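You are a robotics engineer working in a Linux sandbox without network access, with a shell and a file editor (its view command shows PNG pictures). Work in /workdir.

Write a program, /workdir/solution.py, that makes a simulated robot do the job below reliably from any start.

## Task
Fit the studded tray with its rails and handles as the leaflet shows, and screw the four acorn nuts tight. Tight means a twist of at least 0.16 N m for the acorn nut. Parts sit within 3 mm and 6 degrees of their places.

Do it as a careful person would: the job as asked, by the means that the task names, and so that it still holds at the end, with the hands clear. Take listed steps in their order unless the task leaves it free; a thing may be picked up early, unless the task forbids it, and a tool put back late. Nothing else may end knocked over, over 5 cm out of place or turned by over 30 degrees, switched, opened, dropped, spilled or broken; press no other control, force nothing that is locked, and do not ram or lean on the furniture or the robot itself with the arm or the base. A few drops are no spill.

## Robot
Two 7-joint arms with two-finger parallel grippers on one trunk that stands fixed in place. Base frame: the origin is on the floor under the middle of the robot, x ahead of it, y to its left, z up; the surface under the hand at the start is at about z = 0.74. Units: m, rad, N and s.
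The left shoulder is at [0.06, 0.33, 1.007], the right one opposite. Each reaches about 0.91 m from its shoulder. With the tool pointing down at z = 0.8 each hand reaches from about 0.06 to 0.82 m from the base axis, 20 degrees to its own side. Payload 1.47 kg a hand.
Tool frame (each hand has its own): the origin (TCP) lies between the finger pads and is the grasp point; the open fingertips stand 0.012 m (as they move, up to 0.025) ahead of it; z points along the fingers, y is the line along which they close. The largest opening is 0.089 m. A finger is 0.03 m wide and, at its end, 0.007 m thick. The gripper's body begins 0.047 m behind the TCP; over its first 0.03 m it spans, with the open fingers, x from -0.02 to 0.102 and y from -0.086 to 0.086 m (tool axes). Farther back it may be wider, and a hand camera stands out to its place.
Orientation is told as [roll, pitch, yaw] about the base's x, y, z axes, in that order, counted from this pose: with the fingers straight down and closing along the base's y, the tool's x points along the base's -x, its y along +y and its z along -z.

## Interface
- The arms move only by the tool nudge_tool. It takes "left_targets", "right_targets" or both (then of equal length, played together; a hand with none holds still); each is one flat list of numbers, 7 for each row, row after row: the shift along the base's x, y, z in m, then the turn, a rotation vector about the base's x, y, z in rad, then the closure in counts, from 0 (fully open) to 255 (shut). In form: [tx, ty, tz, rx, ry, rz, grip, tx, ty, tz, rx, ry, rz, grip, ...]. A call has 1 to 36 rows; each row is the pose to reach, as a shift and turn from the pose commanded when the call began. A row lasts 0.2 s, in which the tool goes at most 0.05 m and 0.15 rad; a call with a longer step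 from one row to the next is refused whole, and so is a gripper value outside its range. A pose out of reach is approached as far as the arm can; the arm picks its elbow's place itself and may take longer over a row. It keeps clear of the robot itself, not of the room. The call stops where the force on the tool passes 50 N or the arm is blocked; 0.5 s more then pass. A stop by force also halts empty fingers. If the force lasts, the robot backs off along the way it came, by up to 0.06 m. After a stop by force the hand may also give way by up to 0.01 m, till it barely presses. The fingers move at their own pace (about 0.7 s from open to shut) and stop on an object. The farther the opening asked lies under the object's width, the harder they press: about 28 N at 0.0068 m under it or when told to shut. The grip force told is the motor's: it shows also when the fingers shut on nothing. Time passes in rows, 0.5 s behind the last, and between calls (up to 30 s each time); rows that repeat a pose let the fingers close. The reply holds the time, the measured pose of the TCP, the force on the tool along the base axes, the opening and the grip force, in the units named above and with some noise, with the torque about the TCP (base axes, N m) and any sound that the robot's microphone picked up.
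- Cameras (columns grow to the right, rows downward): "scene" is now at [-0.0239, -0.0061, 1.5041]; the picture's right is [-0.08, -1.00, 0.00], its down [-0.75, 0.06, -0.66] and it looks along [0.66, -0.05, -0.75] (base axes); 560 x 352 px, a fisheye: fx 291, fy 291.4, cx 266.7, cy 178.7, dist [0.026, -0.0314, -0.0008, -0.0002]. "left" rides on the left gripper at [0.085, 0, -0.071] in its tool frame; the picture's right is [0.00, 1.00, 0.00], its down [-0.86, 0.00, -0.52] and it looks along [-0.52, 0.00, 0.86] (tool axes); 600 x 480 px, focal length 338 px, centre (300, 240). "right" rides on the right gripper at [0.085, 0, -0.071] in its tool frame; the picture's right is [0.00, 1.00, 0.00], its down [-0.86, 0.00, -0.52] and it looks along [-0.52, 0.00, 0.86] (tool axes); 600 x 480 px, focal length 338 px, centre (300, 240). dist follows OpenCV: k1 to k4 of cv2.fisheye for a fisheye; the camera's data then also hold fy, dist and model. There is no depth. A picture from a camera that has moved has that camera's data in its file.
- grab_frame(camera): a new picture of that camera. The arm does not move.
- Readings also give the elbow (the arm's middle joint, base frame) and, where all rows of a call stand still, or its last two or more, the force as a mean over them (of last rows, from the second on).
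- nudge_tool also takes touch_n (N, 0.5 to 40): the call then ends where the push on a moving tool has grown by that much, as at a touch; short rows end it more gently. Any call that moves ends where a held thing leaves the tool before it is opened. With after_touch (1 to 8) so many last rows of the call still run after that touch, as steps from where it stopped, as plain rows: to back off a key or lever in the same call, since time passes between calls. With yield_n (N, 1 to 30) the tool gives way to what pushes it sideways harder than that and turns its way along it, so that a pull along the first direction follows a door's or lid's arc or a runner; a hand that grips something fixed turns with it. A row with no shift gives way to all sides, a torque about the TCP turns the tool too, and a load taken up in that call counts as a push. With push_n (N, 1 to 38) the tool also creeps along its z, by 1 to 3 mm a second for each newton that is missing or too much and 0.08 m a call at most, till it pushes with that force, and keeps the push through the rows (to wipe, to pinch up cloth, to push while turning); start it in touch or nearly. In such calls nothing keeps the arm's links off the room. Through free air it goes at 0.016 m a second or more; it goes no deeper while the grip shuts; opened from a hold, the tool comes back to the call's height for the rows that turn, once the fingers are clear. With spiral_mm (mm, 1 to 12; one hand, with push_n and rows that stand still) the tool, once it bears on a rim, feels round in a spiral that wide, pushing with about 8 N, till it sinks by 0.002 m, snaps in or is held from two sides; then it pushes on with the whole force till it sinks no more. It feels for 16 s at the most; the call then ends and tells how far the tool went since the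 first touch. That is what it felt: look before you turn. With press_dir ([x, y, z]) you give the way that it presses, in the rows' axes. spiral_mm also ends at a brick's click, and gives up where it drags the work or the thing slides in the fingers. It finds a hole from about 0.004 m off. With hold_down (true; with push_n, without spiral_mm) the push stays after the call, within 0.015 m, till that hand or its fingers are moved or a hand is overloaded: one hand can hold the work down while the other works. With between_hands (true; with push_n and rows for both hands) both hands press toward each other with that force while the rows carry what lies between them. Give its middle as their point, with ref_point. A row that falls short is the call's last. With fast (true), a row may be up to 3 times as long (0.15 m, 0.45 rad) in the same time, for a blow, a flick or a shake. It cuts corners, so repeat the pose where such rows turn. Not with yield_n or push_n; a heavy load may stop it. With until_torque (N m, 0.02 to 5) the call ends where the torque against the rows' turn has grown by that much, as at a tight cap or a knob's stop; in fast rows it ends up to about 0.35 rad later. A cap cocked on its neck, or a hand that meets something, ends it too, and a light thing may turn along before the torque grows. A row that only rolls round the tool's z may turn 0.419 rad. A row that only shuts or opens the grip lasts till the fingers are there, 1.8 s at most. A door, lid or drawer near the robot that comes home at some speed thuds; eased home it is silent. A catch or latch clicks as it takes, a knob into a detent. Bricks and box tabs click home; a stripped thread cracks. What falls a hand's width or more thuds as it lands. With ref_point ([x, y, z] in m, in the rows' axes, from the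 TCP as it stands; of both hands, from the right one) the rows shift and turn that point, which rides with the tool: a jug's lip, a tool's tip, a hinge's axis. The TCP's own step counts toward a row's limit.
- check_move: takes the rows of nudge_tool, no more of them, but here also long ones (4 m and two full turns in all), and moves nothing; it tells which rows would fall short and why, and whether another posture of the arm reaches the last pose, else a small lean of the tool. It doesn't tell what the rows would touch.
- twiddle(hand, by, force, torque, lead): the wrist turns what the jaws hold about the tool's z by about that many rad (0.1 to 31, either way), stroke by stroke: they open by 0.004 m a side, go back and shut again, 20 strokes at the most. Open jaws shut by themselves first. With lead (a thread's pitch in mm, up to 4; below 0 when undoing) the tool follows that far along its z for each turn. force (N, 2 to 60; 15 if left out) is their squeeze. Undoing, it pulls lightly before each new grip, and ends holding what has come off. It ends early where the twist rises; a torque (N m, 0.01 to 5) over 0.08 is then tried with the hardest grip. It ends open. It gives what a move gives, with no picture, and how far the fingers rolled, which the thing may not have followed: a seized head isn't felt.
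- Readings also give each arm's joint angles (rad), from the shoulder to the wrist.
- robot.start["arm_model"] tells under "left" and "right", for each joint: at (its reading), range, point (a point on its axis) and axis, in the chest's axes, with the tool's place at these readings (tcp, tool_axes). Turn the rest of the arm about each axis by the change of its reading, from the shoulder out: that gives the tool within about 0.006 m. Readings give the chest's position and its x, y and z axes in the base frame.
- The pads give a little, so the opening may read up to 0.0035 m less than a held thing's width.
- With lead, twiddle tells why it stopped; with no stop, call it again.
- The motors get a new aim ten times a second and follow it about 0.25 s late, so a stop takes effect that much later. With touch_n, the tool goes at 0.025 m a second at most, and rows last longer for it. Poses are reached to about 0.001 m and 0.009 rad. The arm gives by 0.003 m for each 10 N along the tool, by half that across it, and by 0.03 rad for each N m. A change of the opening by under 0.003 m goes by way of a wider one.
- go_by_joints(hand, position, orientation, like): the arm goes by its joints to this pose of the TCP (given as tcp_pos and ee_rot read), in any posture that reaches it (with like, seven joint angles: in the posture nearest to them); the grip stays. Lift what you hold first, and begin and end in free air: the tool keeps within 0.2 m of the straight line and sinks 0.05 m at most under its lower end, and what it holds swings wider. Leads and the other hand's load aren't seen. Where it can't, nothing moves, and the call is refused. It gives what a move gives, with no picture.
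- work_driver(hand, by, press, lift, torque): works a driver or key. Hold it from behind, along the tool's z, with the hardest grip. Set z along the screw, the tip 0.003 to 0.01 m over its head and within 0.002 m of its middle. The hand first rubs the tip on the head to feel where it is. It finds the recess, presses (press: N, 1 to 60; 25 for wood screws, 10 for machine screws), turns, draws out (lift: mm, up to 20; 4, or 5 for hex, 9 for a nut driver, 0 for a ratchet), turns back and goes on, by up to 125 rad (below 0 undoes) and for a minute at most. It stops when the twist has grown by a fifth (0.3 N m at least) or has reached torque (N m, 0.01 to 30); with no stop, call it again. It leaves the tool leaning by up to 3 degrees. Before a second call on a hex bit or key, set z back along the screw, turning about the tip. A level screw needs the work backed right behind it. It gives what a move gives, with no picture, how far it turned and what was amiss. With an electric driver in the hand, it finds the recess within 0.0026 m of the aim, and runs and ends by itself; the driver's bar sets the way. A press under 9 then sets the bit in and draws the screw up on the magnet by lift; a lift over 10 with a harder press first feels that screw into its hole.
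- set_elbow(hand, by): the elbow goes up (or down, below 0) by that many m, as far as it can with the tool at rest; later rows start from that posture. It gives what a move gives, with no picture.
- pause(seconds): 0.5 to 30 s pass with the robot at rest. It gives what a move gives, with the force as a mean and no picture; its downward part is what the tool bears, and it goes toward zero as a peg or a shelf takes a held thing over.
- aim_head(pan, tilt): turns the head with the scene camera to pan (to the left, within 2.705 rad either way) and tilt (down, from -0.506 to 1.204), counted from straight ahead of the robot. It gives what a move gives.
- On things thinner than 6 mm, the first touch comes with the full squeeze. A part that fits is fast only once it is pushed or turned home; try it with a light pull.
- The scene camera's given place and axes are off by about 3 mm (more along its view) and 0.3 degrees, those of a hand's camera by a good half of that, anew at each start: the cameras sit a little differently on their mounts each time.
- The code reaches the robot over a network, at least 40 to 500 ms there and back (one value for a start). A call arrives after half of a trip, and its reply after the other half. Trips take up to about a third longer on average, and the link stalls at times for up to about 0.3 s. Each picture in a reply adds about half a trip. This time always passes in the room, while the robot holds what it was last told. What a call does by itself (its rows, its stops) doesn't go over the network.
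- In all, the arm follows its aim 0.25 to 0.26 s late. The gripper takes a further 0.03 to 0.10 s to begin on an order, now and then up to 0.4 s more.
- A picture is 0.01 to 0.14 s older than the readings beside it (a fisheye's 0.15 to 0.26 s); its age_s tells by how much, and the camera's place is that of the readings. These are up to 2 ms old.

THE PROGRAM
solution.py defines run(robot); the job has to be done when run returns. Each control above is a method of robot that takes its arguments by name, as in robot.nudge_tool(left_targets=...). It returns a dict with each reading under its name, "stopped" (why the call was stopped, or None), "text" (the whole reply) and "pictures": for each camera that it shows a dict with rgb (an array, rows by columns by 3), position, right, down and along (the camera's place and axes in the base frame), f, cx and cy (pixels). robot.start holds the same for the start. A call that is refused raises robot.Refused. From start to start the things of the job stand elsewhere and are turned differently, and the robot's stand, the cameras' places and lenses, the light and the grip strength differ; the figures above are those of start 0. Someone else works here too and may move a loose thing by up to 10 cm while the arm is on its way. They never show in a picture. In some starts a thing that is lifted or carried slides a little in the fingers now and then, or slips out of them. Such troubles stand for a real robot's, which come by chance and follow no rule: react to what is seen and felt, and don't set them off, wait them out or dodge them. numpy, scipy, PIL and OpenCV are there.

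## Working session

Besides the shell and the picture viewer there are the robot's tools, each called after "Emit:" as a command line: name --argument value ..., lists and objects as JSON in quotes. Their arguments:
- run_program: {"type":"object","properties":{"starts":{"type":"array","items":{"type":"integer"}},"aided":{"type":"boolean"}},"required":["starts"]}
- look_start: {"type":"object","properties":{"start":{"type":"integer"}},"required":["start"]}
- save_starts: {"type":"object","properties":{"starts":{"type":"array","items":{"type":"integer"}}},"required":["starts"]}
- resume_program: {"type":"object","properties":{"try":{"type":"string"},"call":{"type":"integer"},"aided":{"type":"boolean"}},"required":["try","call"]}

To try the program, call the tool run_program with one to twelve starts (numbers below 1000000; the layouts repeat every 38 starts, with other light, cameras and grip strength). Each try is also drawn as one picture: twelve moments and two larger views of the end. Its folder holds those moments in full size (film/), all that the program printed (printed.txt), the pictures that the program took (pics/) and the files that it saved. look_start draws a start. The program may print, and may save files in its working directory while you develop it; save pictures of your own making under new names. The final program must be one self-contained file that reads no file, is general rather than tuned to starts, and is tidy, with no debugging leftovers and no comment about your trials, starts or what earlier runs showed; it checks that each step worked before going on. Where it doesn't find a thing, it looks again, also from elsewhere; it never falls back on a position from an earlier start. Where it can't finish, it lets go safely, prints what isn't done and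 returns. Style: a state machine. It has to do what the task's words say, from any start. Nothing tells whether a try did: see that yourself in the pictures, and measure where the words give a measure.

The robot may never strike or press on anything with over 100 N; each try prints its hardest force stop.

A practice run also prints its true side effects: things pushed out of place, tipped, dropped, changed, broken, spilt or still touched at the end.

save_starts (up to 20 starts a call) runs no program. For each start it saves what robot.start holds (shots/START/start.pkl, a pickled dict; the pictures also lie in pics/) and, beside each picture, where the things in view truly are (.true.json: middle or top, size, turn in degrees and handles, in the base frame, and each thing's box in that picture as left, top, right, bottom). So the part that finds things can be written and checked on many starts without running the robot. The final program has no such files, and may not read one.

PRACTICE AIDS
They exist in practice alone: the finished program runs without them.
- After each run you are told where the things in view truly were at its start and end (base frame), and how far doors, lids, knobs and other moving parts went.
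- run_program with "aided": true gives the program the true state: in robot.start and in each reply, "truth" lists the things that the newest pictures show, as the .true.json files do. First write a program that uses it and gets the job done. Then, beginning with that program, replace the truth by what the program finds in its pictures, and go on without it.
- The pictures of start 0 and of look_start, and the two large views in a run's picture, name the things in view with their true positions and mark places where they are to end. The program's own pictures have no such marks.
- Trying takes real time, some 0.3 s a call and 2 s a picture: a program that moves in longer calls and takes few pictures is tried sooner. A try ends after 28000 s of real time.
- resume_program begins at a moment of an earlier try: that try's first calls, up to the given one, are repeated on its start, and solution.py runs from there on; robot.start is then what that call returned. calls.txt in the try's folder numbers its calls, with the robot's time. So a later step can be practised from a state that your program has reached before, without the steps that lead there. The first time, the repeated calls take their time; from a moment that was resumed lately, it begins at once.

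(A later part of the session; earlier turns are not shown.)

```bash
cd /workdir && cat src/d_terrain.py src/e_planner.py
```

```text
# ---------------------------------------------------------------- keeping clear

def skin(pieces, spacing):
    """Points all over the surfaces of convex pieces."""
    points = []
    for piece in pieces:
        for corners in piece[ConvexHull(piece, qhull_options='QJ').simplices]:
            n = int(2 * np.linalg.norm(corners - np.roll(corners, 1, 0), axis=1).max() / spacing) + 1
            points.append(np.array([(i, j, n - i - j) for i in range(n + 1) for j in range(n + 1 - i)]) @ corners / n)
    points = np.vstack(points)
    kept = np.unique(np.round(points / spacing), axis=0, return_index=True)[1]
    return np.vstack([points[kept], *pieces])


@functools.lru_cache
def gripper_skin(gap_mm):
    """Points on the corners of the fingers, all over them, and on the body."""
    pieces = gripper(gap_mm * MM)
    return np.vstack(pieces[:4]), skin(pieces[:4], 6 * MM), skin(pieces[4:], 18 * MM)


def hidden(heights, target, directions):
    """Whether a map of heights hides the target from the given directions."""
    sight = target + np.multiply.outer(np.linspace(0.025, 0.1, 30), directions)
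    return np.any(sight[..., 2] < SPACE.lookup(heights, sight), axis=0)


class Terrain:
    """The height of whatever stands on the table, as maps in which it is widened by three margins."""

    def __init__(self, clutter, things):
        self.clutter, self.things, heights = clutter, things, np.zeros(SPACE.size[::-1], np.float32)
        self.bridges = [thing for thing in things if thing.kind not in SMALL and thing.foot > TRAY_FLOOR + 0.02]
        for piece in sorted((piece for thing in things for piece in thing.solid()), key=lambda piece: piece[:, 2].max()):
            fill(heights, [SPACE.cells(piece)], piece[:, 2].max())
        self.tight = np.maximum(cv2.dilate(heights, disc(3)), clutter)
        self.roomy, self.wide = (cv2.dilate(np.maximum(heights, clutter), disc(size)) for size in (11, 21))

    def clearance(self, points, p, R, heights, floor=0.0):
        """How far each of the points that ride with the poses stays above a map, and above a floor."""
        placed = np.float32(points) @ np.float32(np.swapaxes(R, -1, -2)) + np.float32(p[..., None, :])
        return placed[..., 2] - np.maximum(SPACE.lookup(heights, placed), floor)

    def crowding(self, p, R, gap):
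        """How tight a spot the open hand is in: 0 with room all round, infinite where it would touch."""
        corners, fingers, body = gripper_skin(round(gap / MM))
        crowding = np.full(len(p), np.inf)
        clear = np.arange(len(p))
        for points, heights, margin in ((corners, self.tight, MM), (body, self.wide, 2 * MM), (fingers, self.tight, MM)):
            clear = clear[self.clearance(points, p[clear], R[clear], heights).min(axis=-1) > margin]
        crowding[clear] = 2 * np.cbrt(np.mean(self.clearance(fingers, p[clear], R[clear], self.roomy) < MM, axis=-1))
        crowding[clear] += np.clip(0.3 - 20 * self.clearance(body, p[clear], R[clear], self.wide).min(axis=-1), 0, 1)
        return crowding

    def roof(self, widening):
        """A map of the undersides of the fitted rails and handles, infinite under the open sky."""
        roof = np.full(SPACE.size[::-1], np.inf, np.float32)
        for piece in sorted((piece for thing in self.bridges for piece in thing.solid()), key=lambda piece: -piece[:, 2].min()):
            fill(roof, [SPACE.cells(piece)], piece[:, 2].min())
        return cv2.erode(roof, disc(widening))

    def covers(self, part):
        """Whether a part would catch under a fitted one if it were lifted."""
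        spine = skeleton(part)
        roof = SPACE.lookup(self.roof(15), spine)
        return np.any((spine[:, 2] < roof) & (roof < 1))

    def headroom(self, p, R, gap, load=(), floor=ALL_CLEAR):
        """How far a travelling hand with its load stays above all things, and above a floor that allows for unseen ones."""
        corners, fingers, body = gripper_skin(round(gap / MM))
        return self.clearance(np.vstack([corners, fingers[::4], body, *load]), p, R, self.wide, floor).min(axis=-1)

    def travel(self, arm, p, R, load=()):
        """Takes the hand to the pose by the lowest easy way, leaning or upright: on one level, or with a load on a ramp."""
        if np.linalg.norm(p - arm.p) + np.linalg.norm(R - arm.R) < 0.03:
            return
        floor, climb = (TABLE, 8 * MM) if load else (ALL_CLEAR, 0)
        headroom = self.headroom(arm.p, arm.R, arm.gap, load, floor)
        if headroom < 2 * MM:
            arm.go((arm.p + (0.015 - headroom) * UP, arm.R))
        arm.raise_elbow()
        direct = arm.route((p, R), step=0.01, swing=0.03)
        middle, slant = direct[len(direct) // 2]
        upright = arm.route((middle, turn(lean(slant[:, 2], -UP)) @ slant), (p, R), step=0.01, swing=0.03)
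        ways = []
        for route, pull in itertools.product((direct, upright), (0, 0.05, 0.1, 0.2, -0.08)):
            places, axes = map(np.array, zip((arm.p, arm.R), *route))
            if len(places) > 12:
                places += pull * np.sin(np.linspace(0, np.pi, len(places)))[:, None] * unit((arm.shoulder - places) * [1, 1, 0])
            steps = np.arange(len(places))[:, None]
            needs = places[:, 2] + 0.015 - self.headroom(places, axes, arm.gap, load, np.minimum(floor + climb * steps, ALL_CLEAR))
            levels = np.max(needs - climb * np.maximum(abs(steps - steps.T) - 2, 0), axis=1)
            places[:, 2] = np.maximum(places[:, 2], levels)
            ease = np.minimum(arm.ease(places, axes), 0.4)
            ways.append((ease.min() + ease.mean() - 3 * levels.mean() - abs(pull) - 0.003 * len(places), list(zip(places, axes))))
        way = max(ways, key=lambda rated: rated[0])[1]
        rise = [way[0]] * 2 * bool(way[0][0][2] > arm.p[2] + 0.002)
        descent = [way[-1], (p, R)] * bool(way[-1][0][2] > p[2] + 0.002)
        arm.go(*rise, *way[:0:-4][::-1], *descent)

    def viewpoint(self, arm, target, distance, dislike):
        """An easy, near pose whose camera has the target in sight, or None.

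        dislike rates the direction from the target to the camera, and the hand's twist, in rows of travel.
        """
        leans = [(0.0, 0.0)] + list(itertools.product((0.22, 0.44, 0.66, 0.85), circle(12)))
        tilts = np.array([turn(slant * heading(bearing + np.pi / 2)) for slant, bearing in leans])
        R = (tilts[:, None] @ np.array([tool_axes(side, 0.43) for side in circle(16)])).reshape(-1, 3, 3)
        back = np.repeat(tilts[..., 2], 16, axis=0)
        p = target + distance * back - R @ [0.085, 0, -0.071]
        ease, twist = arm.ease(p, R), arm.posture(p, R)[3]
        swing = np.hypot(twist - arm.posture(arm.p, arm.R)[3], angle_between(R[..., 2], arm.R[:, 2]))
        rows = np.maximum(np.linalg.norm(p - arm.p, axis=1) / 0.04, swing / 0.13)
        cost = rows + dislike(back, twist) + 30 * hidden(self.roomy, target, back) + 30 * np.maximum(0.6 - ease, 0)
        cost[(ease < 0.1) | (self.headroom(p, R, arm.gap) < 0.02)] = np.inf
        return (p[cost.argmin()], R[cost.argmin()]) if cost.min() < np.inf else None


# ---------------------------------------------------------------- choosing grips and places

Hold = collections.namedtuple('Hold', 'xs z half inset width rolls')
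Grip = collections.namedtuple('Grip', 'held merit lean width')
Goal = collections.namedtuple('Goal', 'thing merit seat')
Plan = collections.namedtuple('Plan', 'merit arm gap grip source goal')
Push = collections.namedtuple('Push', 'merit arm R start end')

HOLDS = {'baluster': Hold((0,), 0, (0, 0, 12.7), 0.4, 17.5, (0,)),
         'rail': Hold((0, 30, 52, 70, 88), 0, (6, 0, 0), 1.5, 13, (0, 0.25, 0.35, 0.45)),
         'handle': Hold((0,), 38.3, (6, 0, 0), 3, 15.5, (0, 0.25, 0.5, 0.8, 1.1, 1.4, 1.6, 1.9, 2.2, 2.5, 2.8, 3.05)),
         'nut': Hold((0,), -2.5, (0, 0, 5.5), 0.4, 25, (0,))}
TIGHT_SPOT_HOLDS = {'baluster': Hold((0,), 0, (6, 0, 0), 3, 28, (np.pi / 2,)),
                    'rail': Hold((0, 30, 52, 88), 0, (6, 0, 0), 3, 8, (np.pi / 2,)),
                    'handle': Hold((74,), 0, (4, 0, 0), 3, 8, (np.pi / 2,)),
                    'nut': Hold((0,), -1, (0, 0, 0), 3, 29, (0.4, 0.8, 1.2))}
SWING = 0.6


@functools.lru_cache
def grips(kind, hold):
    """The ways to have a part between the pads, each with the part's pose in the tool frame."""
    pitches = np.arange(-20, 21) * 0.15 if kind in SMALL else np.arange(-4, 5) * 0.2
    found = []
    for x, pitch, roll in itertools.product(either_way(hold.xs), pitches, either_way(hold.rolls)):
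        R = (turn([roll, 0, 0]) @ turn([0, pitch, 0]) @ TOOL_DOWN).T
        for depth, offset in itertools.product((0.5, 2, 3.5, 5, 6.5, 8, 11), (0, 4, -4, 8, -8)):
            place = np.array([offset, 0, 25 - depth]) * MM
            contacts = place / MM + np.outer((-1, 0, 1), R @ hold.half)
            inset = np.median(np.minimum(25 - contacts[:, 2], 15 - abs(contacts[:, 0])))
            if inset > (3 if roll else hold.inset):
                merit = 0.2 * min(inset, 7 if kind == 'handle' else 5) - 0.02 * (abs(offset) + abs(x) + depth)
                held = Thing(kind, place - R @ [x, 0, hold.z] * MM, R)
                found.append(Grip(held, merit - 0.5 * np.hypot(np.sin(pitch) if roll else pitch, roll), (pitch, roll), hold.width * MM))
    return found


def fitting_grips(kind):
    """The grips to fit a part in: a rail flat and near its middle, a nut nearly straight with the fingertips above its foot."""
    options = grips(kind, HOLDS[kind])
    if kind == 'rail':
        return [grip for grip in options if not grip.lean[1] and abs(grip.held.p[0]) < 0.061]
    if kind == 'nut':
        return [grip._replace(merit=-8 * abs(grip.lean[0])) for grip in options
                if abs(grip.lean[0]) < 0.35 and abs(grip.held.local(25 * MM * UP) + 6 * MM * UP).max() < 1.2 * MM]
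    return options


def twins(thing, count=24):
    """The poses in which a thing looks the same."""
    spins = circle(count if thing.kind in SMALL else 2)
    return [Thing(thing.kind, thing.p, thing.R @ turn(UP * spin)) for spin in spins]


def sources(part):
    """The poses that a loose part may be taken to have; a baluster has no upper end."""
    return [Goal(Thing(part.kind, twin.p, twin.R @ turn([flip, 0, 0])), 0, None)
            for twin in twins(part) for flip in ((0, np.pi) if part.kind == 'baluster' else (0,))]


def seat_goals(tray, seats):
    """Poses on the studs; a baluster may be let go above its seat, a nut is rated in the middle of a late stroke."""
    goals = []
    for seat in seats:
        thing = SEATS[seat].carried(tray.p, tray.R)
        for lift in {'baluster': (0, 0.012, 0.025), 'nut': (0.002,)}.get(thing.kind, (0,)):
            goals += [Goal(twin, -30 * lift, seat) for twin in twins(thing.moved(UP * lift), 2 if thing.kind == 'nut' else 16)]
    return goals


def better_ways(part):
    """Rated ways to set a part down, none of them worse than how it lies; from a slight tilt it rights itself."""
    tilts = {'rail': {0: 0, 14: -0.3, 22: -0.4, 50: -2}, 'handle': {0: 0, 7: -1}}.get(part.kind, {0: 0, 12: -0.5, 22: -1.5})
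    tilts.update({tilt: -3 - tilt / 50 for tilt in RESTS[part.kind][1:] if np.radians(tilt + 10) < part.tilt})
    return [(turn(np.radians([0, tilt, 0] if part.kind in SMALL else [tilt, 0, 0])), tilts[abs(tilt)]) for tilt in either_way(tilts)]


def rest_goals(part, ways, terrain, board, arms):
    """Poses on free spots of the felt, the roomier and the better in reach of both arms the better."""
    kind, grid = part.kind, Grid(board.p, (0.2, 0.32), 4 * MM)
    points = grid.points() + FELT * UP
    free = np.all(np.abs(board.local(points)[..., :2]) < [0.2, 0.32], axis=-1) & (SPACE.lookup(terrain.tight, points) < FELT + MM)
    room = cv2.distanceTransform(np.uint8(free), cv2.DIST_L2, 5) * grid.cell
    shared = np.minimum(*(arm.ease(points + 0.08 * UP, tool_axes(0)) for arm in arms))
    merit = 25 * np.minimum(room, 0.06) + np.clip(shared, -2, 0.6)
    merit[(room < 0.022) | np.any(np.abs(board.local(points)[..., :2]) > [0.155, 0.275], axis=-1)] = -np.inf
    axes = [(turn(UP * yaw) @ R, rating) for R, rating in ways for yaw in circle(12)]
    toppling = 6 * MM * (kind == 'rail' and part.tilt > 1)
    shapes = [(Thing(kind, -R[:, 2] * HOLDS[kind].z * MM, R).resting(toppling), rating) for R, rating in axes]
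    bodies = [np.vstack([np.linspace(piece[0], piece[-1], 12) for piece in shape.solid()] + shape.solid()) for shape, _ in shapes]
    goals = []
    while merit.max() > -np.inf and len(goals) < 6 * len(shapes):
        cell = np.unravel_index(merit.argmax(), merit.shape)
        goals += [Goal(shape.moved(points[cell]), merit[cell] + rating, None) for (shape, rating), body in zip(shapes, bodies)
                  if np.all(np.abs(SPACE.lookup(terrain.wide, body + points[cell]) - FELT) < MM)]
        merit[np.linalg.norm(points - points[cell], axis=-1) < 0.05] = -np.inf
    return [goal for goal in goals if apart(goal.thing.p, part.p) > 0.04 or abs(goal.thing.tilt - part.tilt) > 0.4]


def footing(tray, board):
    """How far inside the board's edges each stud stands, and with it the foot below it."""
    return np.min([0.18, 0.3] - np.abs(board.local(STUDS @ tray.R.T + tray.p)[:, :2]), axis=1)


def safer_footing(tray, board, terrain):
    """The worst placed stud, and the shift of it that best brings the tray onto the board without pushing anything."""
    corner = tray.R @ STUDS[footing(tray, board).argmin()]
    rim = tray.local(skin(tray.outline(), 5 * MM))

    def merit(shift):
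        spin = np.cross(corner, shift) / (2 * corner @ corner)
        moved = tray.moved(shift - np.cross(spin, corner), spin)
        pushing = np.count_nonzero(SPACE.lookup(terrain.roomy, rim @ moved.R.T + moved.p) > FELT + MM)
        return min(footing(moved, board).min(), 0.012) - 0.15 * np.linalg.norm(shift) - 3 * MM * pushing ** 0.5

    return tray.p + corner, max((reach * heading(way) for reach in np.arange(0, 0.045, 0.004) for way in circle(24)), key=merit)


def best_goals(arm, terrain, gap, options, goals, luck):
    """For each grip the merit of the best goal that the hand can get to, and that goal."""
    merit = np.array([goal.merit for goal in goals]) + luck * np.random.rand(len(options), len(goals))
    R = np.array([goal.thing.R for goal in goals]) @ np.array([grip.held.R.T for grip in options])[:, None]
    places = np.array([goal.thing.p for goal in goals]) + 0 * merit[..., None]
    p = places - dot(R, np.array([grip.held.p for grip in options])[:, None, None])
    live = R[..., 2, 2] < 0.1
    screwing = goals[0].thing.kind == 'nut' and goals[0].seat is not None
    ease = np.ones_like(merit)
    for swing, back in ((SWING, 0), (-SWING, 0), (SWING, 0.02)) if screwing else ((0, 0), (0, 0.02)):
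        swung = turn(swing * UP)
        hand = places[live] + (p - places - back * R[..., 2])[live] @ swung.T + 2 * back * UP
        ease[live] = np.minimum(ease[live], arm.ease(hand, swung @ R[live]))
        live &= ease > 0
    merit = np.where(live, merit + np.minimum(ease, 0.7), -np.inf)
    best, chosen = np.full(len(options), -np.inf), np.zeros(len(options), int)
    while True:
        rows = np.flatnonzero(merit.max(axis=1) > best)
        if not len(rows):
            return best, [goals[k] for k in chosen]
        columns = merit[rows].argmax(axis=1)
        rated = merit[rows, columns] - terrain.crowding(p[rows, columns], R[rows, columns], gap)
        chosen[rows] = np.where(rated > best[rows], columns, chosen[rows])
        best[rows], merit[rows, columns] = np.maximum(best[rows], rated), -np.inf


def plan_move(part, options, goals, arms, terrain, luck):
    """The best way for one of the arms, the first if it does as well, to take the part to one of the goals."""
    plans = []
    for spare in (8 * MM, 4 * MM):
        gap = options[0].width + spare
        for preference, arm in enumerate(arms if goals and not plans else ()):
            merits, starts = best_goals(arm, terrain, gap, options, sources(part), luck)
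            picks = sorted(((merit + grip.merit - 0.2 * preference, grip, start.thing)
                            for merit, grip, start in zip(merits, options, starts) if merit > -np.inf), key=lambda pick: -pick[0])
            for k in range(0, len(picks), 60):
                if picks[k][0] + max(goal.merit for goal in goals) + 0.7 > max([plan.merit for plan in plans], default=-np.inf):
                    ends = zip(*best_goals(arm, terrain, gap, [grip for _, grip, _ in picks[k:k + 60]], goals, luck))
                    plans += [Plan(merit + more, arm, gap, grip, start, goal)
                              for (merit, grip, start), (more, goal) in zip(picks[k:], ends) if more > -np.inf]
    return max(plans, key=lambda plan: plan.merit, default=None)


def plan_step(part, seats, board, tray, arms, terrain, luck):
    """A move to a seat; failing that, to a better way up or a better place; failing that, out of a tight spot."""
    kind, plan = part.kind, None
    if terrain.covers(part):
        return None
    if seats and (kind != 'nut' or part.tilt < 0.1):
        plan = plan_move(part, fitting_grips(kind), seat_goals(tray, seats), arms, terrain, luck)
    same_ways = [(source.thing.R, 0) for source in sources(part)]
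    for holds, ways in itertools.product((HOLDS, TIGHT_SPOT_HOLDS), (better_ways(part), same_ways)):
        if not plan:
            plan = plan_move(part, grips(kind, holds[kind]), rest_goals(part, ways, terrain, board, arms), arms, terrain, luck)
    return plan


def pushes(part):
    """Ways to set the lower finger of an open, leaning hand just behind a part: the way on, the tool's axes and its place."""
    body = np.vstack(part.outline())
    for way, slant, side in itertools.product(map(heading, circle(24)), (0.35, 0.6, 0.8, 1.0), (1, -1)):
        across = np.cross(way, UP)
        R = turn(slant * across) @ tool_axes(azimuth(side * across))
        tip = min((R @ [0, s * Arm.OPEN / 2, 12 * MM] for s in (1, -1)), key=lambda tip: tip[2])
        rear = body[body @ way < np.min(body @ way) + 2 * MM].mean(axis=0)
        for aside, above in itertools.product((0, 9, -9), (0, 3)):
            yield way, R, rear - tip + (aside * across + above * UP - 9 * way) * MM


def plan_push(part, board, arms, terrain, luck):
    """The push that best brings a part into the open and toward the middle of the board, or None."""
    ground = Terrain(terrain.clutter, [thing for thing in terrain.things if thing not in terrain.bridges]).tight
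    roof, whole = terrain.roof(3), Terrain(terrain.clutter, terrain.things + [part])
    room = np.minimum(cv2.distanceTransform(np.uint8(terrain.tight < part.foot + 4 * MM), cv2.DIST_L2, 5) * MM, 0.035)
    hand, spine, steps, found = np.vstack(gripper_skin(round(Arm.OPEN / MM))[1:]), skeleton(part), np.arange(0, 0.1, 3 * MM), []
    level = np.maximum(SPACE.lookup(ground, spine), part.foot + 4 * MM)
    for way, R, start in pushes(part):
        places, moved = start + np.outer(steps, way), spine + np.outer(np.maximum(steps - 9 * MM, 0), way)[:, None]
        arm = max(arms, key=lambda arm: min(arm.ease(start + 0.04 * UP, R), arm.ease(start, R)))
        crowding = whole.crowding(start[None], R[None], Arm.OPEN)[0] if arm.ease(start + 0.04 * UP, R) > 0.1 else np.inf
        if crowding < np.inf:
            below, over, under = (terrain.clearance(hand, places, R, heights) for heights in (ground, terrain.tight, roof))
            free = np.all((below > MM) & ((over > MM) | (under < 0)), axis=1) & (arm.ease(places, R) > 0.1)
            free &= np.all(SPACE.lookup(ground, moved) <= level, axis=1)
            merit = np.percentile(SPACE.lookup(room, moved), 70, axis=1) - 0.1 * np.linalg.norm(moved.mean(axis=1) - board.p, axis=1)
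            merit = np.where(np.logical_and.accumulate(free) & (steps > 15 * MM), merit - 0.03 * steps, -np.inf)
            found.append(Push(merit.max() - 0.002 * crowding + 0.01 * luck * np.random.rand(), arm, R, start, places[merit.argmax()]))
    return max((push for push in found if push.merit > -np.inf), key=lambda push: push.merit, default=None)
```

```bash
cd /workdir && cat src/a_geometry.py src/c_arm.py src/dev.py
```

```text
"""Fits the studded tray with balusters, rails and handles, and screws its four acorn nuts tight."""
import collections
import contextlib
import copy
import functools
import itertools

import cv2
import numpy as np
from scipy.optimize import least_squares
from scipy.spatial import ConvexHull
from scipy.spatial.distance import cdist
from scipy.spatial.transform import Rotation

MM = 0.001
UP = np.array([0.0, 0.0, 1.0])
LEVEL = [(1.0, 0.0, 0.0), (0.0, 1.0, 0.0)]
TOOL_DOWN = np.diag([-1.0, 1.0, -1.0])
TABLE, FELT, RACK, TRAY_FLOOR, ALL_CLEAR, STUD_TOP = 0.740, 0.752, 0.760, 0.763, 0.805, 0.816
STUDS = np.array([[120, 72, 0], [120, -72, 0], [-120, -72, 0], [-120, 72, 0]]) * MM


class Trouble(Exception):
    """A step did not work out."""


# ---------------------------------------------------------------- geometry

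def unit(v):
    v = np.asarray(v, float)
    return v / np.maximum(np.linalg.norm(v, axis=-1, keepdims=True), 1e-12)


def dot(a, b):
    return np.sum(a * b, axis=-1)


def square_to(v, axis):
    return unit(v - dot(v, axis)[..., None] * axis)


def angle_between(a, b):
    return np.arccos(np.clip(dot(a, b), -1, 1))


def lean(a, b):
    """The shortest rotation from one direction to another."""
    return unit(np.cross(a, b)) * angle_between(a, b)


def heading(angle):
    return np.array([np.cos(angle), np.sin(angle), 0.0])


def azimuth(v):
    return np.arctan2(v[1], v[0])


def wrap(angle):
    return (angle + np.pi) % (2 * np.pi) - np.pi


def apart(a, b):
    return np.hypot(a[0] - b[0], a[1] - b[1])


def turn(vector):
    return cv2.Rodrigues(np.asarray(vector, float))[0]


def rotvec(matrix):
    return Rotation.from_matrix(matrix).as_rotvec()


def circle(count):
    return np.arange(count) * 2 * np.pi / count


def either_way(values):
    return sorted({sign * value for value in values for sign in (1, -1)})


def attitude(x, roll):
    """Axes with the given x axis, rolled about it from upright."""
    z = square_to(UP, x)
    z = z * np.cos(roll) + np.cross(x, z) * np.sin(roll)
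    return np.stack([x, np.cross(z, x), z], axis=-1)


def tool_axes(side, pitch=0.0):
    """Tool pointing down with its camera toward the azimuth side; a positive pitch raises the camera."""
    return turn(UP * (side + np.pi)) @ turn([0.0, pitch, 0.0]) @ TOOL_DOWN


# ---------------------------------------------------------------- shapes: lists of convex pieces, given in mm

def lathe(*profile, x=0.0):
    return np.array([[x + r * np.cos(a), r * np.sin(a), z] for z, r in profile for a in circle(20)]) * MM


def block(xs, ys, zs):
    return np.array(list(itertools.product(xs, ys, zs))) * MM


def rod(a, b, radius):
    along = unit(np.subtract(b, a))
    across = unit(np.cross(along, [0.1, 0.2, 1.0]))
    return np.array([end + radius * turn(along * t) @ across for end in (a, b) for t in circle(12)]) * MM


def wire(path, radius):
    return [rod(a, b, radius) for a, b in zip(path, path[1:])]


def eyes(x):
    return [lathe((-4, 8.7), (4, 8.7), x=s * x) for s in (1, -1)]


def rounded(x, y, z, radius):
    centres = [(x - radius, y - radius), (radius - x, y - radius), (radius - x, radius - y), (x - radius, radius - y)]
    path = [[*centre, z] + radius * heading((k + t) * np.pi / 2) for k, centre in enumerate(centres) for t in (0, 0.5, 1)]
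    return path + path[:1]


def gripper(gap):
    """The fingers with their links, then the body, its back box and the camera, in the tool frame."""
    y, tip = gap / MM / 2, np.interp(gap, [0.03, 0.06, 0.089], [25, 21, 12])
    pieces = []
    for s in (1, -1):
        finger = [(y, tip), (y + 7, tip), (y + 12, tip - 22), (y + 19, tip - 45), (y, tip - 50)]
        link = [(y + 19, tip - 45), (y + 52, tip - 72), (50, -80), (y, tip - 50)]
        pieces += [np.array([[x, s * a, b] for a, b in outline for x in (-half, half)]) * MM
                   for outline, half in ((finger, 15), (link, 10))]
    body = np.vstack([block((-20, 20), (-52, 52), (-47,)), block((-40, 40), (-53, 53), (-150, -290))])
    return pieces + [body, block((-54, -20), (-20, 20), (-120, -85)), block((66, 102), (-22, 22), (-90, -55))]


OUTLINE = {
    'baluster': [lathe((-14, 9), (-11.5, 9), (-9.8, 6)), lathe((14, 9), (11.5, 9), (9.8, 6)),
                 lathe((-10, 6), (10, 6)), lathe((-7.5, 6), (-3.5, 8.2), (0, 8.75), (3.5, 8.2), (7.5, 6))],
    'nut': [lathe((-15, 7.5), (-10, 7.5)), lathe((-11, 7.5), (-9.5, 12), (2, 11.8), (6.5, 10), (11, 2.5)),
            lathe((10.5, 2.3), (12.7, 3.6), (15, 1.5))],
    'rail': eyes(120) + [block((-114, 114), (-5.7, 5.7), (-4, 4))],
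    'handle': eyes(72) + [piece for s in (1, -1) for piece in
                          wire([(s * 66, 0, -1), (s * 52.5, 0, 1), (s * 45, 0, 18), (s * 37.5, 0, 34), (s * 28.5, 0, 38.3)], 3)],
    'barrel': [rod((-28, 0, 38.3), (28, 0, 38.3), 7.7)],
    'tumbler': [lathe((0, 18), (58, 24.5))],
    'rim': wire([23.3 * heading(a) + 57.5 * UP for a in np.linspace(0, 2 * np.pi, 13)], 1.5),
    'tray': [block((-133, 133), (-85, 85), (0,))],
    'lip': wire(rounded(135, 87, 3, 14), 2.5),
    'board': [block((-176, 176), (-296, 296), (0,))],
}
BULK = {
    'handle': OUTLINE['barrel'],
    'tray': OUTLINE['lip'] + [lathe((53, 3)) + stud for stud in STUDS],
    'board': [block((-180, 180), (-300, 300), (0,))] + [block((100, 180), (s * 79, s * 91), (8,)) for s in (1, -1)]
             + [lathe((9, 2.5)) + np.array([x, y, 0]) * MM for x in (-102, 42) for y in (-190, 190)],
}


class Thing:
    """A kind of thing at a pose; its outline is what shows in the colour it is found by."""

    def __init__(self, kind, p, R=np.eye(3)):
        self.kind, self.p, self.R = kind, np.array(p, float), R
        self.score = self.cover = self.in_sight = 0.0

    def moved(self, shift=0.0, rotation=(0, 0, 0)):
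        return Thing(self.kind, self.p + shift, turn(rotation) @ self.R)

    def outline(self):
        return [piece @ self.R.T + self.p for piece in OUTLINE[self.kind]]

    def solid(self):
        return self.outline() + [piece @ self.R.T + self.p for piece in BULK.get(self.kind, [])]

    def local(self, p):
        return (p - self.p) @ self.R

    def carried(self, p, R):
        """This thing, given in a frame, as seen from outside when that frame has the pose p, R."""
        return Thing(self.kind, p + R @ self.p, R @ self.R)

    def within(self, p, R):
        return Thing(self.kind, (self.p - p) @ R, R.T @ self.R)

    def frame_at(self, goal):
        """The pose of this thing's frame that brings the thing to the goal."""
        R = goal.R @ self.R.T
        return goal.p - R @ self.p, R

    @property
    def foot(self):
        return min(piece[:, 2].min() for piece in self.solid())

    @property
    def tilt(self):
        return float(angle_between(self.R[:, 2], UP))

    def resting(self, level):
        return self.moved(UP * (level - self.foot))


SEATS = ([Thing('baluster', stud + 14 * MM * UP) for stud in STUDS]
         + [Thing('rail', np.array([0, y, 32]) * MM) for y in (72, -72)]
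         + [Thing('handle', np.array([x, 0, 40]) * MM, turn(UP * np.pi / 2)) for x in (120, -120)]
         + [Thing('nut', stud + 59 * MM * UP, turn(UP * np.pi / 2)) for stud in STUDS])


# ---------------------------------------------------------------- the arms

class Link:
    """The robot with its latest readings."""

    def __init__(self, robot):
        self.robot, self.state = robot, robot.start

    def call(self, control, **arguments):
        try:
            reply = getattr(self.robot, control)(**arguments)
        except self.robot.Refused as refusal:
            raise Trouble(f'{control} was refused: {refusal}') from refusal
        if 'left_tcp_pos' in reply:
            self.state = reply
        trace(self, control, arguments, reply)  #DEV
        return reply


class Arm:
    """One arm; its mount holds the corrections to its camera's place and axes and to its own place."""

    OPEN = 0.089
    UPPER, FORE, FORE_DIP, WRIST_OUT, WRIST_BACK = 0.2977, 0.351, 0.222, 0.076, 0.247

    def __init__(self, link, name):
        self.link, self.name, self.side = link, name, 1 if name == 'left' else -1
        self.shoulder = np.add(link.state['chest position'], link.state['arm_model'][name]['point'][0])
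        self.mount, self.gap = np.zeros(9), self.OPEN

    def reading(self, key):
        return np.array(self.link.state[f'{self.name}_{key}'], float)

    @property
    def p(self):
        return self.reading('tcp_pos') + self.mount[6:]

    @property
    def R(self):
        return Rotation.from_euler('xyz', self.reading('ee_rot')).as_matrix() @ TOOL_DOWN

    @property
    def width(self):
        return float(self.reading('gripper_width'))

    @property
    def holding(self):
        return self.width > self.gap + 4 * MM

    def posture(self, p, R):
        """For tool poses, with the elbow up: the wrist's place, the bend and roll there, and the hand's twist."""
        x, z = R[..., 0], R[..., 2]
        out = unit((p - self.shoulder) * [1, 1, 0])
        for _ in range(4):
            wrist = p - self.WRIST_BACK * z - self.WRIST_OUT * out
            along = unit(wrist - self.shoulder)
            stretch = np.clip(dot(wrist - self.shoulder, along), 0.1, self.UPPER + self.FORE - 1e-4)[..., None]
            dip = np.arccos((stretch ** 2 + self.FORE ** 2 - self.UPPER ** 2) / (2 * stretch * self.FORE)) + self.FORE_DIP
            fore = np.cos(dip) * along - np.sin(dip) * square_to(UP, along)
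            out = square_to(fore, z)
        twist = np.arctan2(dot(np.cross(out, x), z), dot(out, x))
        return wrist, angle_between(fore, z), angle_between(out, square_to(UP, fore)), twist

    def ease(self, p, R):
        """How far inside its limits the arm is at tool poses: 1 is comfortable, below 0 out of reach."""
        wrist, bend, roll, twist = self.posture(p, R)
        stretch = np.linalg.norm(wrist - self.shoulder, axis=-1)
        elbow_room = np.linalg.norm((np.array([wrist, p]) - self.shoulder * [1, -1, 1])[..., :2], axis=-1).min(axis=0)
        margins = [(0.638 - stretch) / 0.05, (stretch - 0.2) / 0.05, (2.65 - abs(twist)) / 0.4, (bend - 0.2) / 0.5,
                   (2.3 - bend) / 0.3, (1.9 - roll) / 0.5, (wrist[..., 0] - 0.14) / 0.05, (wrist[..., 2] - 0.83) / 0.02,
                   (self.side * wrist[..., 1] + 0.2) / 0.05, (elbow_room - 0.27) / 0.05]
        return np.minimum(np.min(margins, axis=0), 1.0)

    def route(self, *waypoints, step=0.04, swing=0.13):
        """Row poses through the waypoints; the hand turns the way round that keeps it off its stop."""
        p0, R0 = self.p, self.R
        joint = -self.side * self.reading('joint angles')[6]
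        twist = joint + wrap(self.posture(p0, R0)[3] - joint)
        poses = []
        for p1, R1 in waypoints:
            tip = lean(R0[:, 2], R1[:, 2])
            roll = rotvec((turn(tip) @ R0).T @ R1)[2]
            goal = self.posture(p1, R1)[3]
            if apart(p0, p1) > 0.05 or abs(roll) > 0.5:
                roll += 2 * np.pi * np.round((goal - twist - roll) / (2 * np.pi))
                twist = goal
            count = int(max(np.linalg.norm(p1 - p0) / step, np.hypot(roll, np.linalg.norm(tip)) / swing)) + 1
            poses += [(p0 + s * (p1 - p0), turn(s * tip) @ R0 @ turn(s * roll * UP)) for s in np.arange(1, count + 1) / count]
            p0, R0 = p1, R1
        return poses

    def play(self, poses, gaps=None, **options):
        """One call of rows; returns why it stopped, if it did."""
        gaps = gaps or [self.gap] * len(poses)
        self.gap, p0, R0 = gaps[-1], self.p, self.R
        rows = [[*(p - p0), *rotvec(R @ R0.T), np.clip(255 * (1 - gap / self.OPEN), 0, 255)] for (p, R), gap in zip(poses, gaps)]
        return self.link.call('nudge_tool', **{f'{self.name}_targets': np.ravel(rows).tolist()}, **options)['stopped']

    def follow(self, poses):
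        for k in range(0, len(poses), 20):
            lead = self.route(poses[k], step=0.048, swing=0.145)
            stopped = 'it is far off its way' if len(lead) > 6 else self.play(lead + (poses + poses[-1:])[k + 1:k + 21])
            if stopped:
                raise Trouble(f'the {self.name} arm was stopped: {stopped}')
        if np.linalg.norm(self.p - poses[-1][0]) > 0.02:
            raise Trouble(f'the {self.name} arm fell short')

    def go(self, *waypoints):
        self.follow(self.route(*waypoints))

    def settle(self, p, R, within=0.7 * MM):
        for _ in range(4):
            slant = np.linalg.norm(rotvec(R @ self.R.T))
            if apart(self.p, p) < within and abs(self.p[2] - p[2]) < 3 * within and slant < 7 * within:
                return
            self.play(self.route((p, R)))
        if np.linalg.norm(self.p - p) > 3 * MM:
            raise Trouble(f'the {self.name} arm cannot hold its pose')

    def creep(self, p, R, force):
        """Goes straight to a pose, slowly; tells whether a touch ended the move."""
        return bool(self.play(self.route((p, R), step=max(0.005, np.linalg.norm(p - self.p) / 35)), touch_n=force))

    def lower(self, z):
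        return self.creep(np.append(self.p[:2], z), self.R, 2.5)

    def press(self, poses):
        """Presses lightly down while passing over the poses; returns how far the hand sank."""
        z = self.p[2]
        self.play([(np.append(p[:2], z), R) for p, R in poses], push_n=4, press_dir=[0, 0, -1])
        return z - self.p[2]

    def grip(self, gap):
        self.play([(self.p, self.R)], [gap])

    def look(self):
        view = View(self.link.call('grab_frame', camera=self.name)['pictures'][self.name], self)  #DEV
        view.truth, view.read = TRUTH[0], {k: v for k, v in self.link.state.items() if k.startswith(('left_', 'right_', 'clock'))}  #DEV
        return view  #DEV
        return View(self.link.call('grab_frame', camera=self.name)['pictures'][self.name], self)

    @property
    def parking(self):
        return np.array([0.46, 0.55 * self.side, 1.03]), tool_axes(0.3 * self.side)

    def raise_elbow(self):
        """Brings an elbow that has swung aside back up; an arm that has swung right over starts again from its parking pose."""
        for _ in range(2):
            if abs(self.reading('joint angles')[2]) > 0.6:
                self.link.call('set_elbow', hand=self.name, by=0.2)
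        joints = self.reading('joint angles')
        if abs(joints[2]) > 1.5 or abs(joints[4]) > 2.3 or joints[5] < 0:
            note('  UNTANGLE', joints)  #DEV
            p, R = self.parking
            self.play(self.route((np.append(self.p[:2], max(self.p[2], p[2])), self.R)))
            self.link.call('go_by_joints', hand=self.name, position=p.tolist(), like=[0, 0.2, 0, 1.7, 0, 1.4, 0],
                           orientation=Rotation.from_matrix(R @ TOOL_DOWN).as_euler('xyz').tolist())


import pickle, time  #DEV
np.set_printoptions(precision=4, suppress=True, linewidth=200)  #DEV
LOG = open('log.txt', 'w')  #DEV
def note(*a): LOG.write(' '.join(('%.4f' % x) if isinstance(x, float) else str(x) for x in a) + '\n'); LOG.flush()  #DEV
COUNT = [0]; TRUTH = [[]]; KEPT = [0]  #DEV
NAMES = {'baluster': 'brass baluster', 'nut': 'acorn nut', 'rail': 'side rail', 'handle': 'arched handle', 'tray': 'studded tray'}  #DEV
def trace(link, control, arguments, reply):  #DEV
    COUNT[0] += 1  #DEV
    if 'truth' in reply: TRUTH[0] = reply['truth']  #DEV
    extra = {a: b for a, b in reply.items() if not a.startswith(('left_', 'right_', 'chest', 'head', 'stops so far', 'stopped in', 'left joints', 'right joints')) and a not in ('text', 'clock', 'truth', 'pictures', 'stopped')}  #DEV
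    if control == 'grab_frame': return  #DEV
    h = 'left' if 'left_targets' in arguments or arguments.get('hand') == 'left' else 'right'  #DEV
    if control == 'set_elbow': extra = {}  #DEV
    if extra or reply['stopped'] and not ('touch_n' in arguments or 'until_torque' in arguments):  #DEV
        note('   #%d' % COUNT[0], control[:5], reply['clock'], h[0], reply[h + '_tcp_pos'], 'F', reply[h + '_contact_force'], 'T', reply[h + '_wrist_torque'], 'w', reply[h + '_gripper_width'], (reply['stopped'] or '').replace('the force on the tool changed by as much as was asked', 'touch')[:70], ('EXTRA ' + str(extra)[:200]) if extra else '', reply[h + '_joint angles'] if extra else '')  #DEV
def pack(view, **more):  #DEV
    pic = dict(view.picture); pic['rgb'] = cv2.imencode('.jpg', pic['rgb'], [cv2.IMWRITE_JPEG_QUALITY, 98, cv2.IMWRITE_JPEG_SAMPLING_FACTOR, cv2.IMWRITE_JPEG_SAMPLING_FACTOR_444])[1]  #DEV
    return dict(pic=pic, hand=view.arm.name, truth=view.truth, mount=view.arm.mount.copy(), read=view.read, **more)  #DEV
def keep(tag, views, **more):  #DEV
    KEPT[0] += 1; note('  kept %03d_%s' % (KEPT[0], tag), 'call', COUNT[0])  #DEV
    pickle.dump([pack(v, tag=tag, **more) for v in views], open('%03d_%s.pkl' % (KEPT[0], tag), 'wb'))  #DEV
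def true_one(thing):  #DEV
    c = thing.p + thing.R[:, 2] * 0.021 * (thing.kind in ('handle', 'tray'))  #DEV
    T = [t for t in TRUTH[0] if t['name'] == NAMES[thing.kind]]  #DEV
    return c, min(T, key=lambda t: np.linalg.norm(c - t['centre']), default=None)  #DEV
def error(thing):  #DEV
    c, t = true_one(thing)  #DEV
    return 'err %.1f %.1f %.1f tilt %d' % (*((c - t['centre']) / MM), t['tilt']) if t else ''  #DEV
def log_held(job, view):  #DEV
    arm = job.arm; thing = job.held.carried(arm.p, arm.R); m = Match([view], thing, 0.015)  #DEV
    across = unit(np.cross(arm.R[:, 1], m.ray)); fit = m.fit(thing, [across, arm.R[:, 1]], [], (2, 1, 0.5, 0.25)); c, t = true_one(thing)  #DEV
    note('  held %.2f %.2f' % (thing.cover, fit.cover), 'fit', (fit.p - thing.p) @ arm.R / MM, 'true', ((t['centre'] - c) @ arm.R / MM, t['tilt']) if t else '', arm.width, arm.reading('contact_force'), arm.reading('joint angles'))  #DEV
def dump(job):  #DEV
    flat = lambda t: t and (t.kind, t.p, t.R, t.cover)  #DEV
    STATES.append(dict(call=COUNT[0], board=flat(job.board), tray=flat(job.tray), loose=[flat(t) for t in job.loose], filled=set(job.filled), slack=set(job.slack), unchecked=set(job.unchecked), stale=job.stale, clock=job.link.state['clock'], arms=[(a.name, a.mount.copy()) for a in job.arms]))  #DEV
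    pickle.dump((STATES, cv2.imencode('.png', np.uint8(np.clip((job.clutter - TABLE) * 500 + 0.5, 0, 255)))[1]), open('states.pkl', 'wb'))  #DEV
STATES = []  #DEV
def log_confirm(job, views, seat, part):  #DEV
    empty = [Match(views, t, 0.015).rate(t).cover for t in job.seated([k for k, x in enumerate(SEATS) if x.kind == part.kind and k not in job.filled])]  #DEV
    note('  confirm', part.kind, seat, '%.2f' % part.cover, error(part), 'empty', np.round(empty, 2))  #DEV
    keep('confirm', views, part=(part.kind, part.p, part.R))  #DEV

def log_nut(job, latest):  #DEV
    job.arm.look(); goal = job.plan.goal.thing  #DEV
    T = [t for t in TRUTH[0] if t['name'] == 'acorn nut' and apart(t['centre'], goal.p) < 0.01]  #DEV
    note('  twists', np.round(latest, 2), 'G %.1f' % job.arm.reading('grip_force'), 'yaw %.1f z %.4f' % (T[0]['yaw'], T[0]['centre'][2]) if T else '')  #DEV
```

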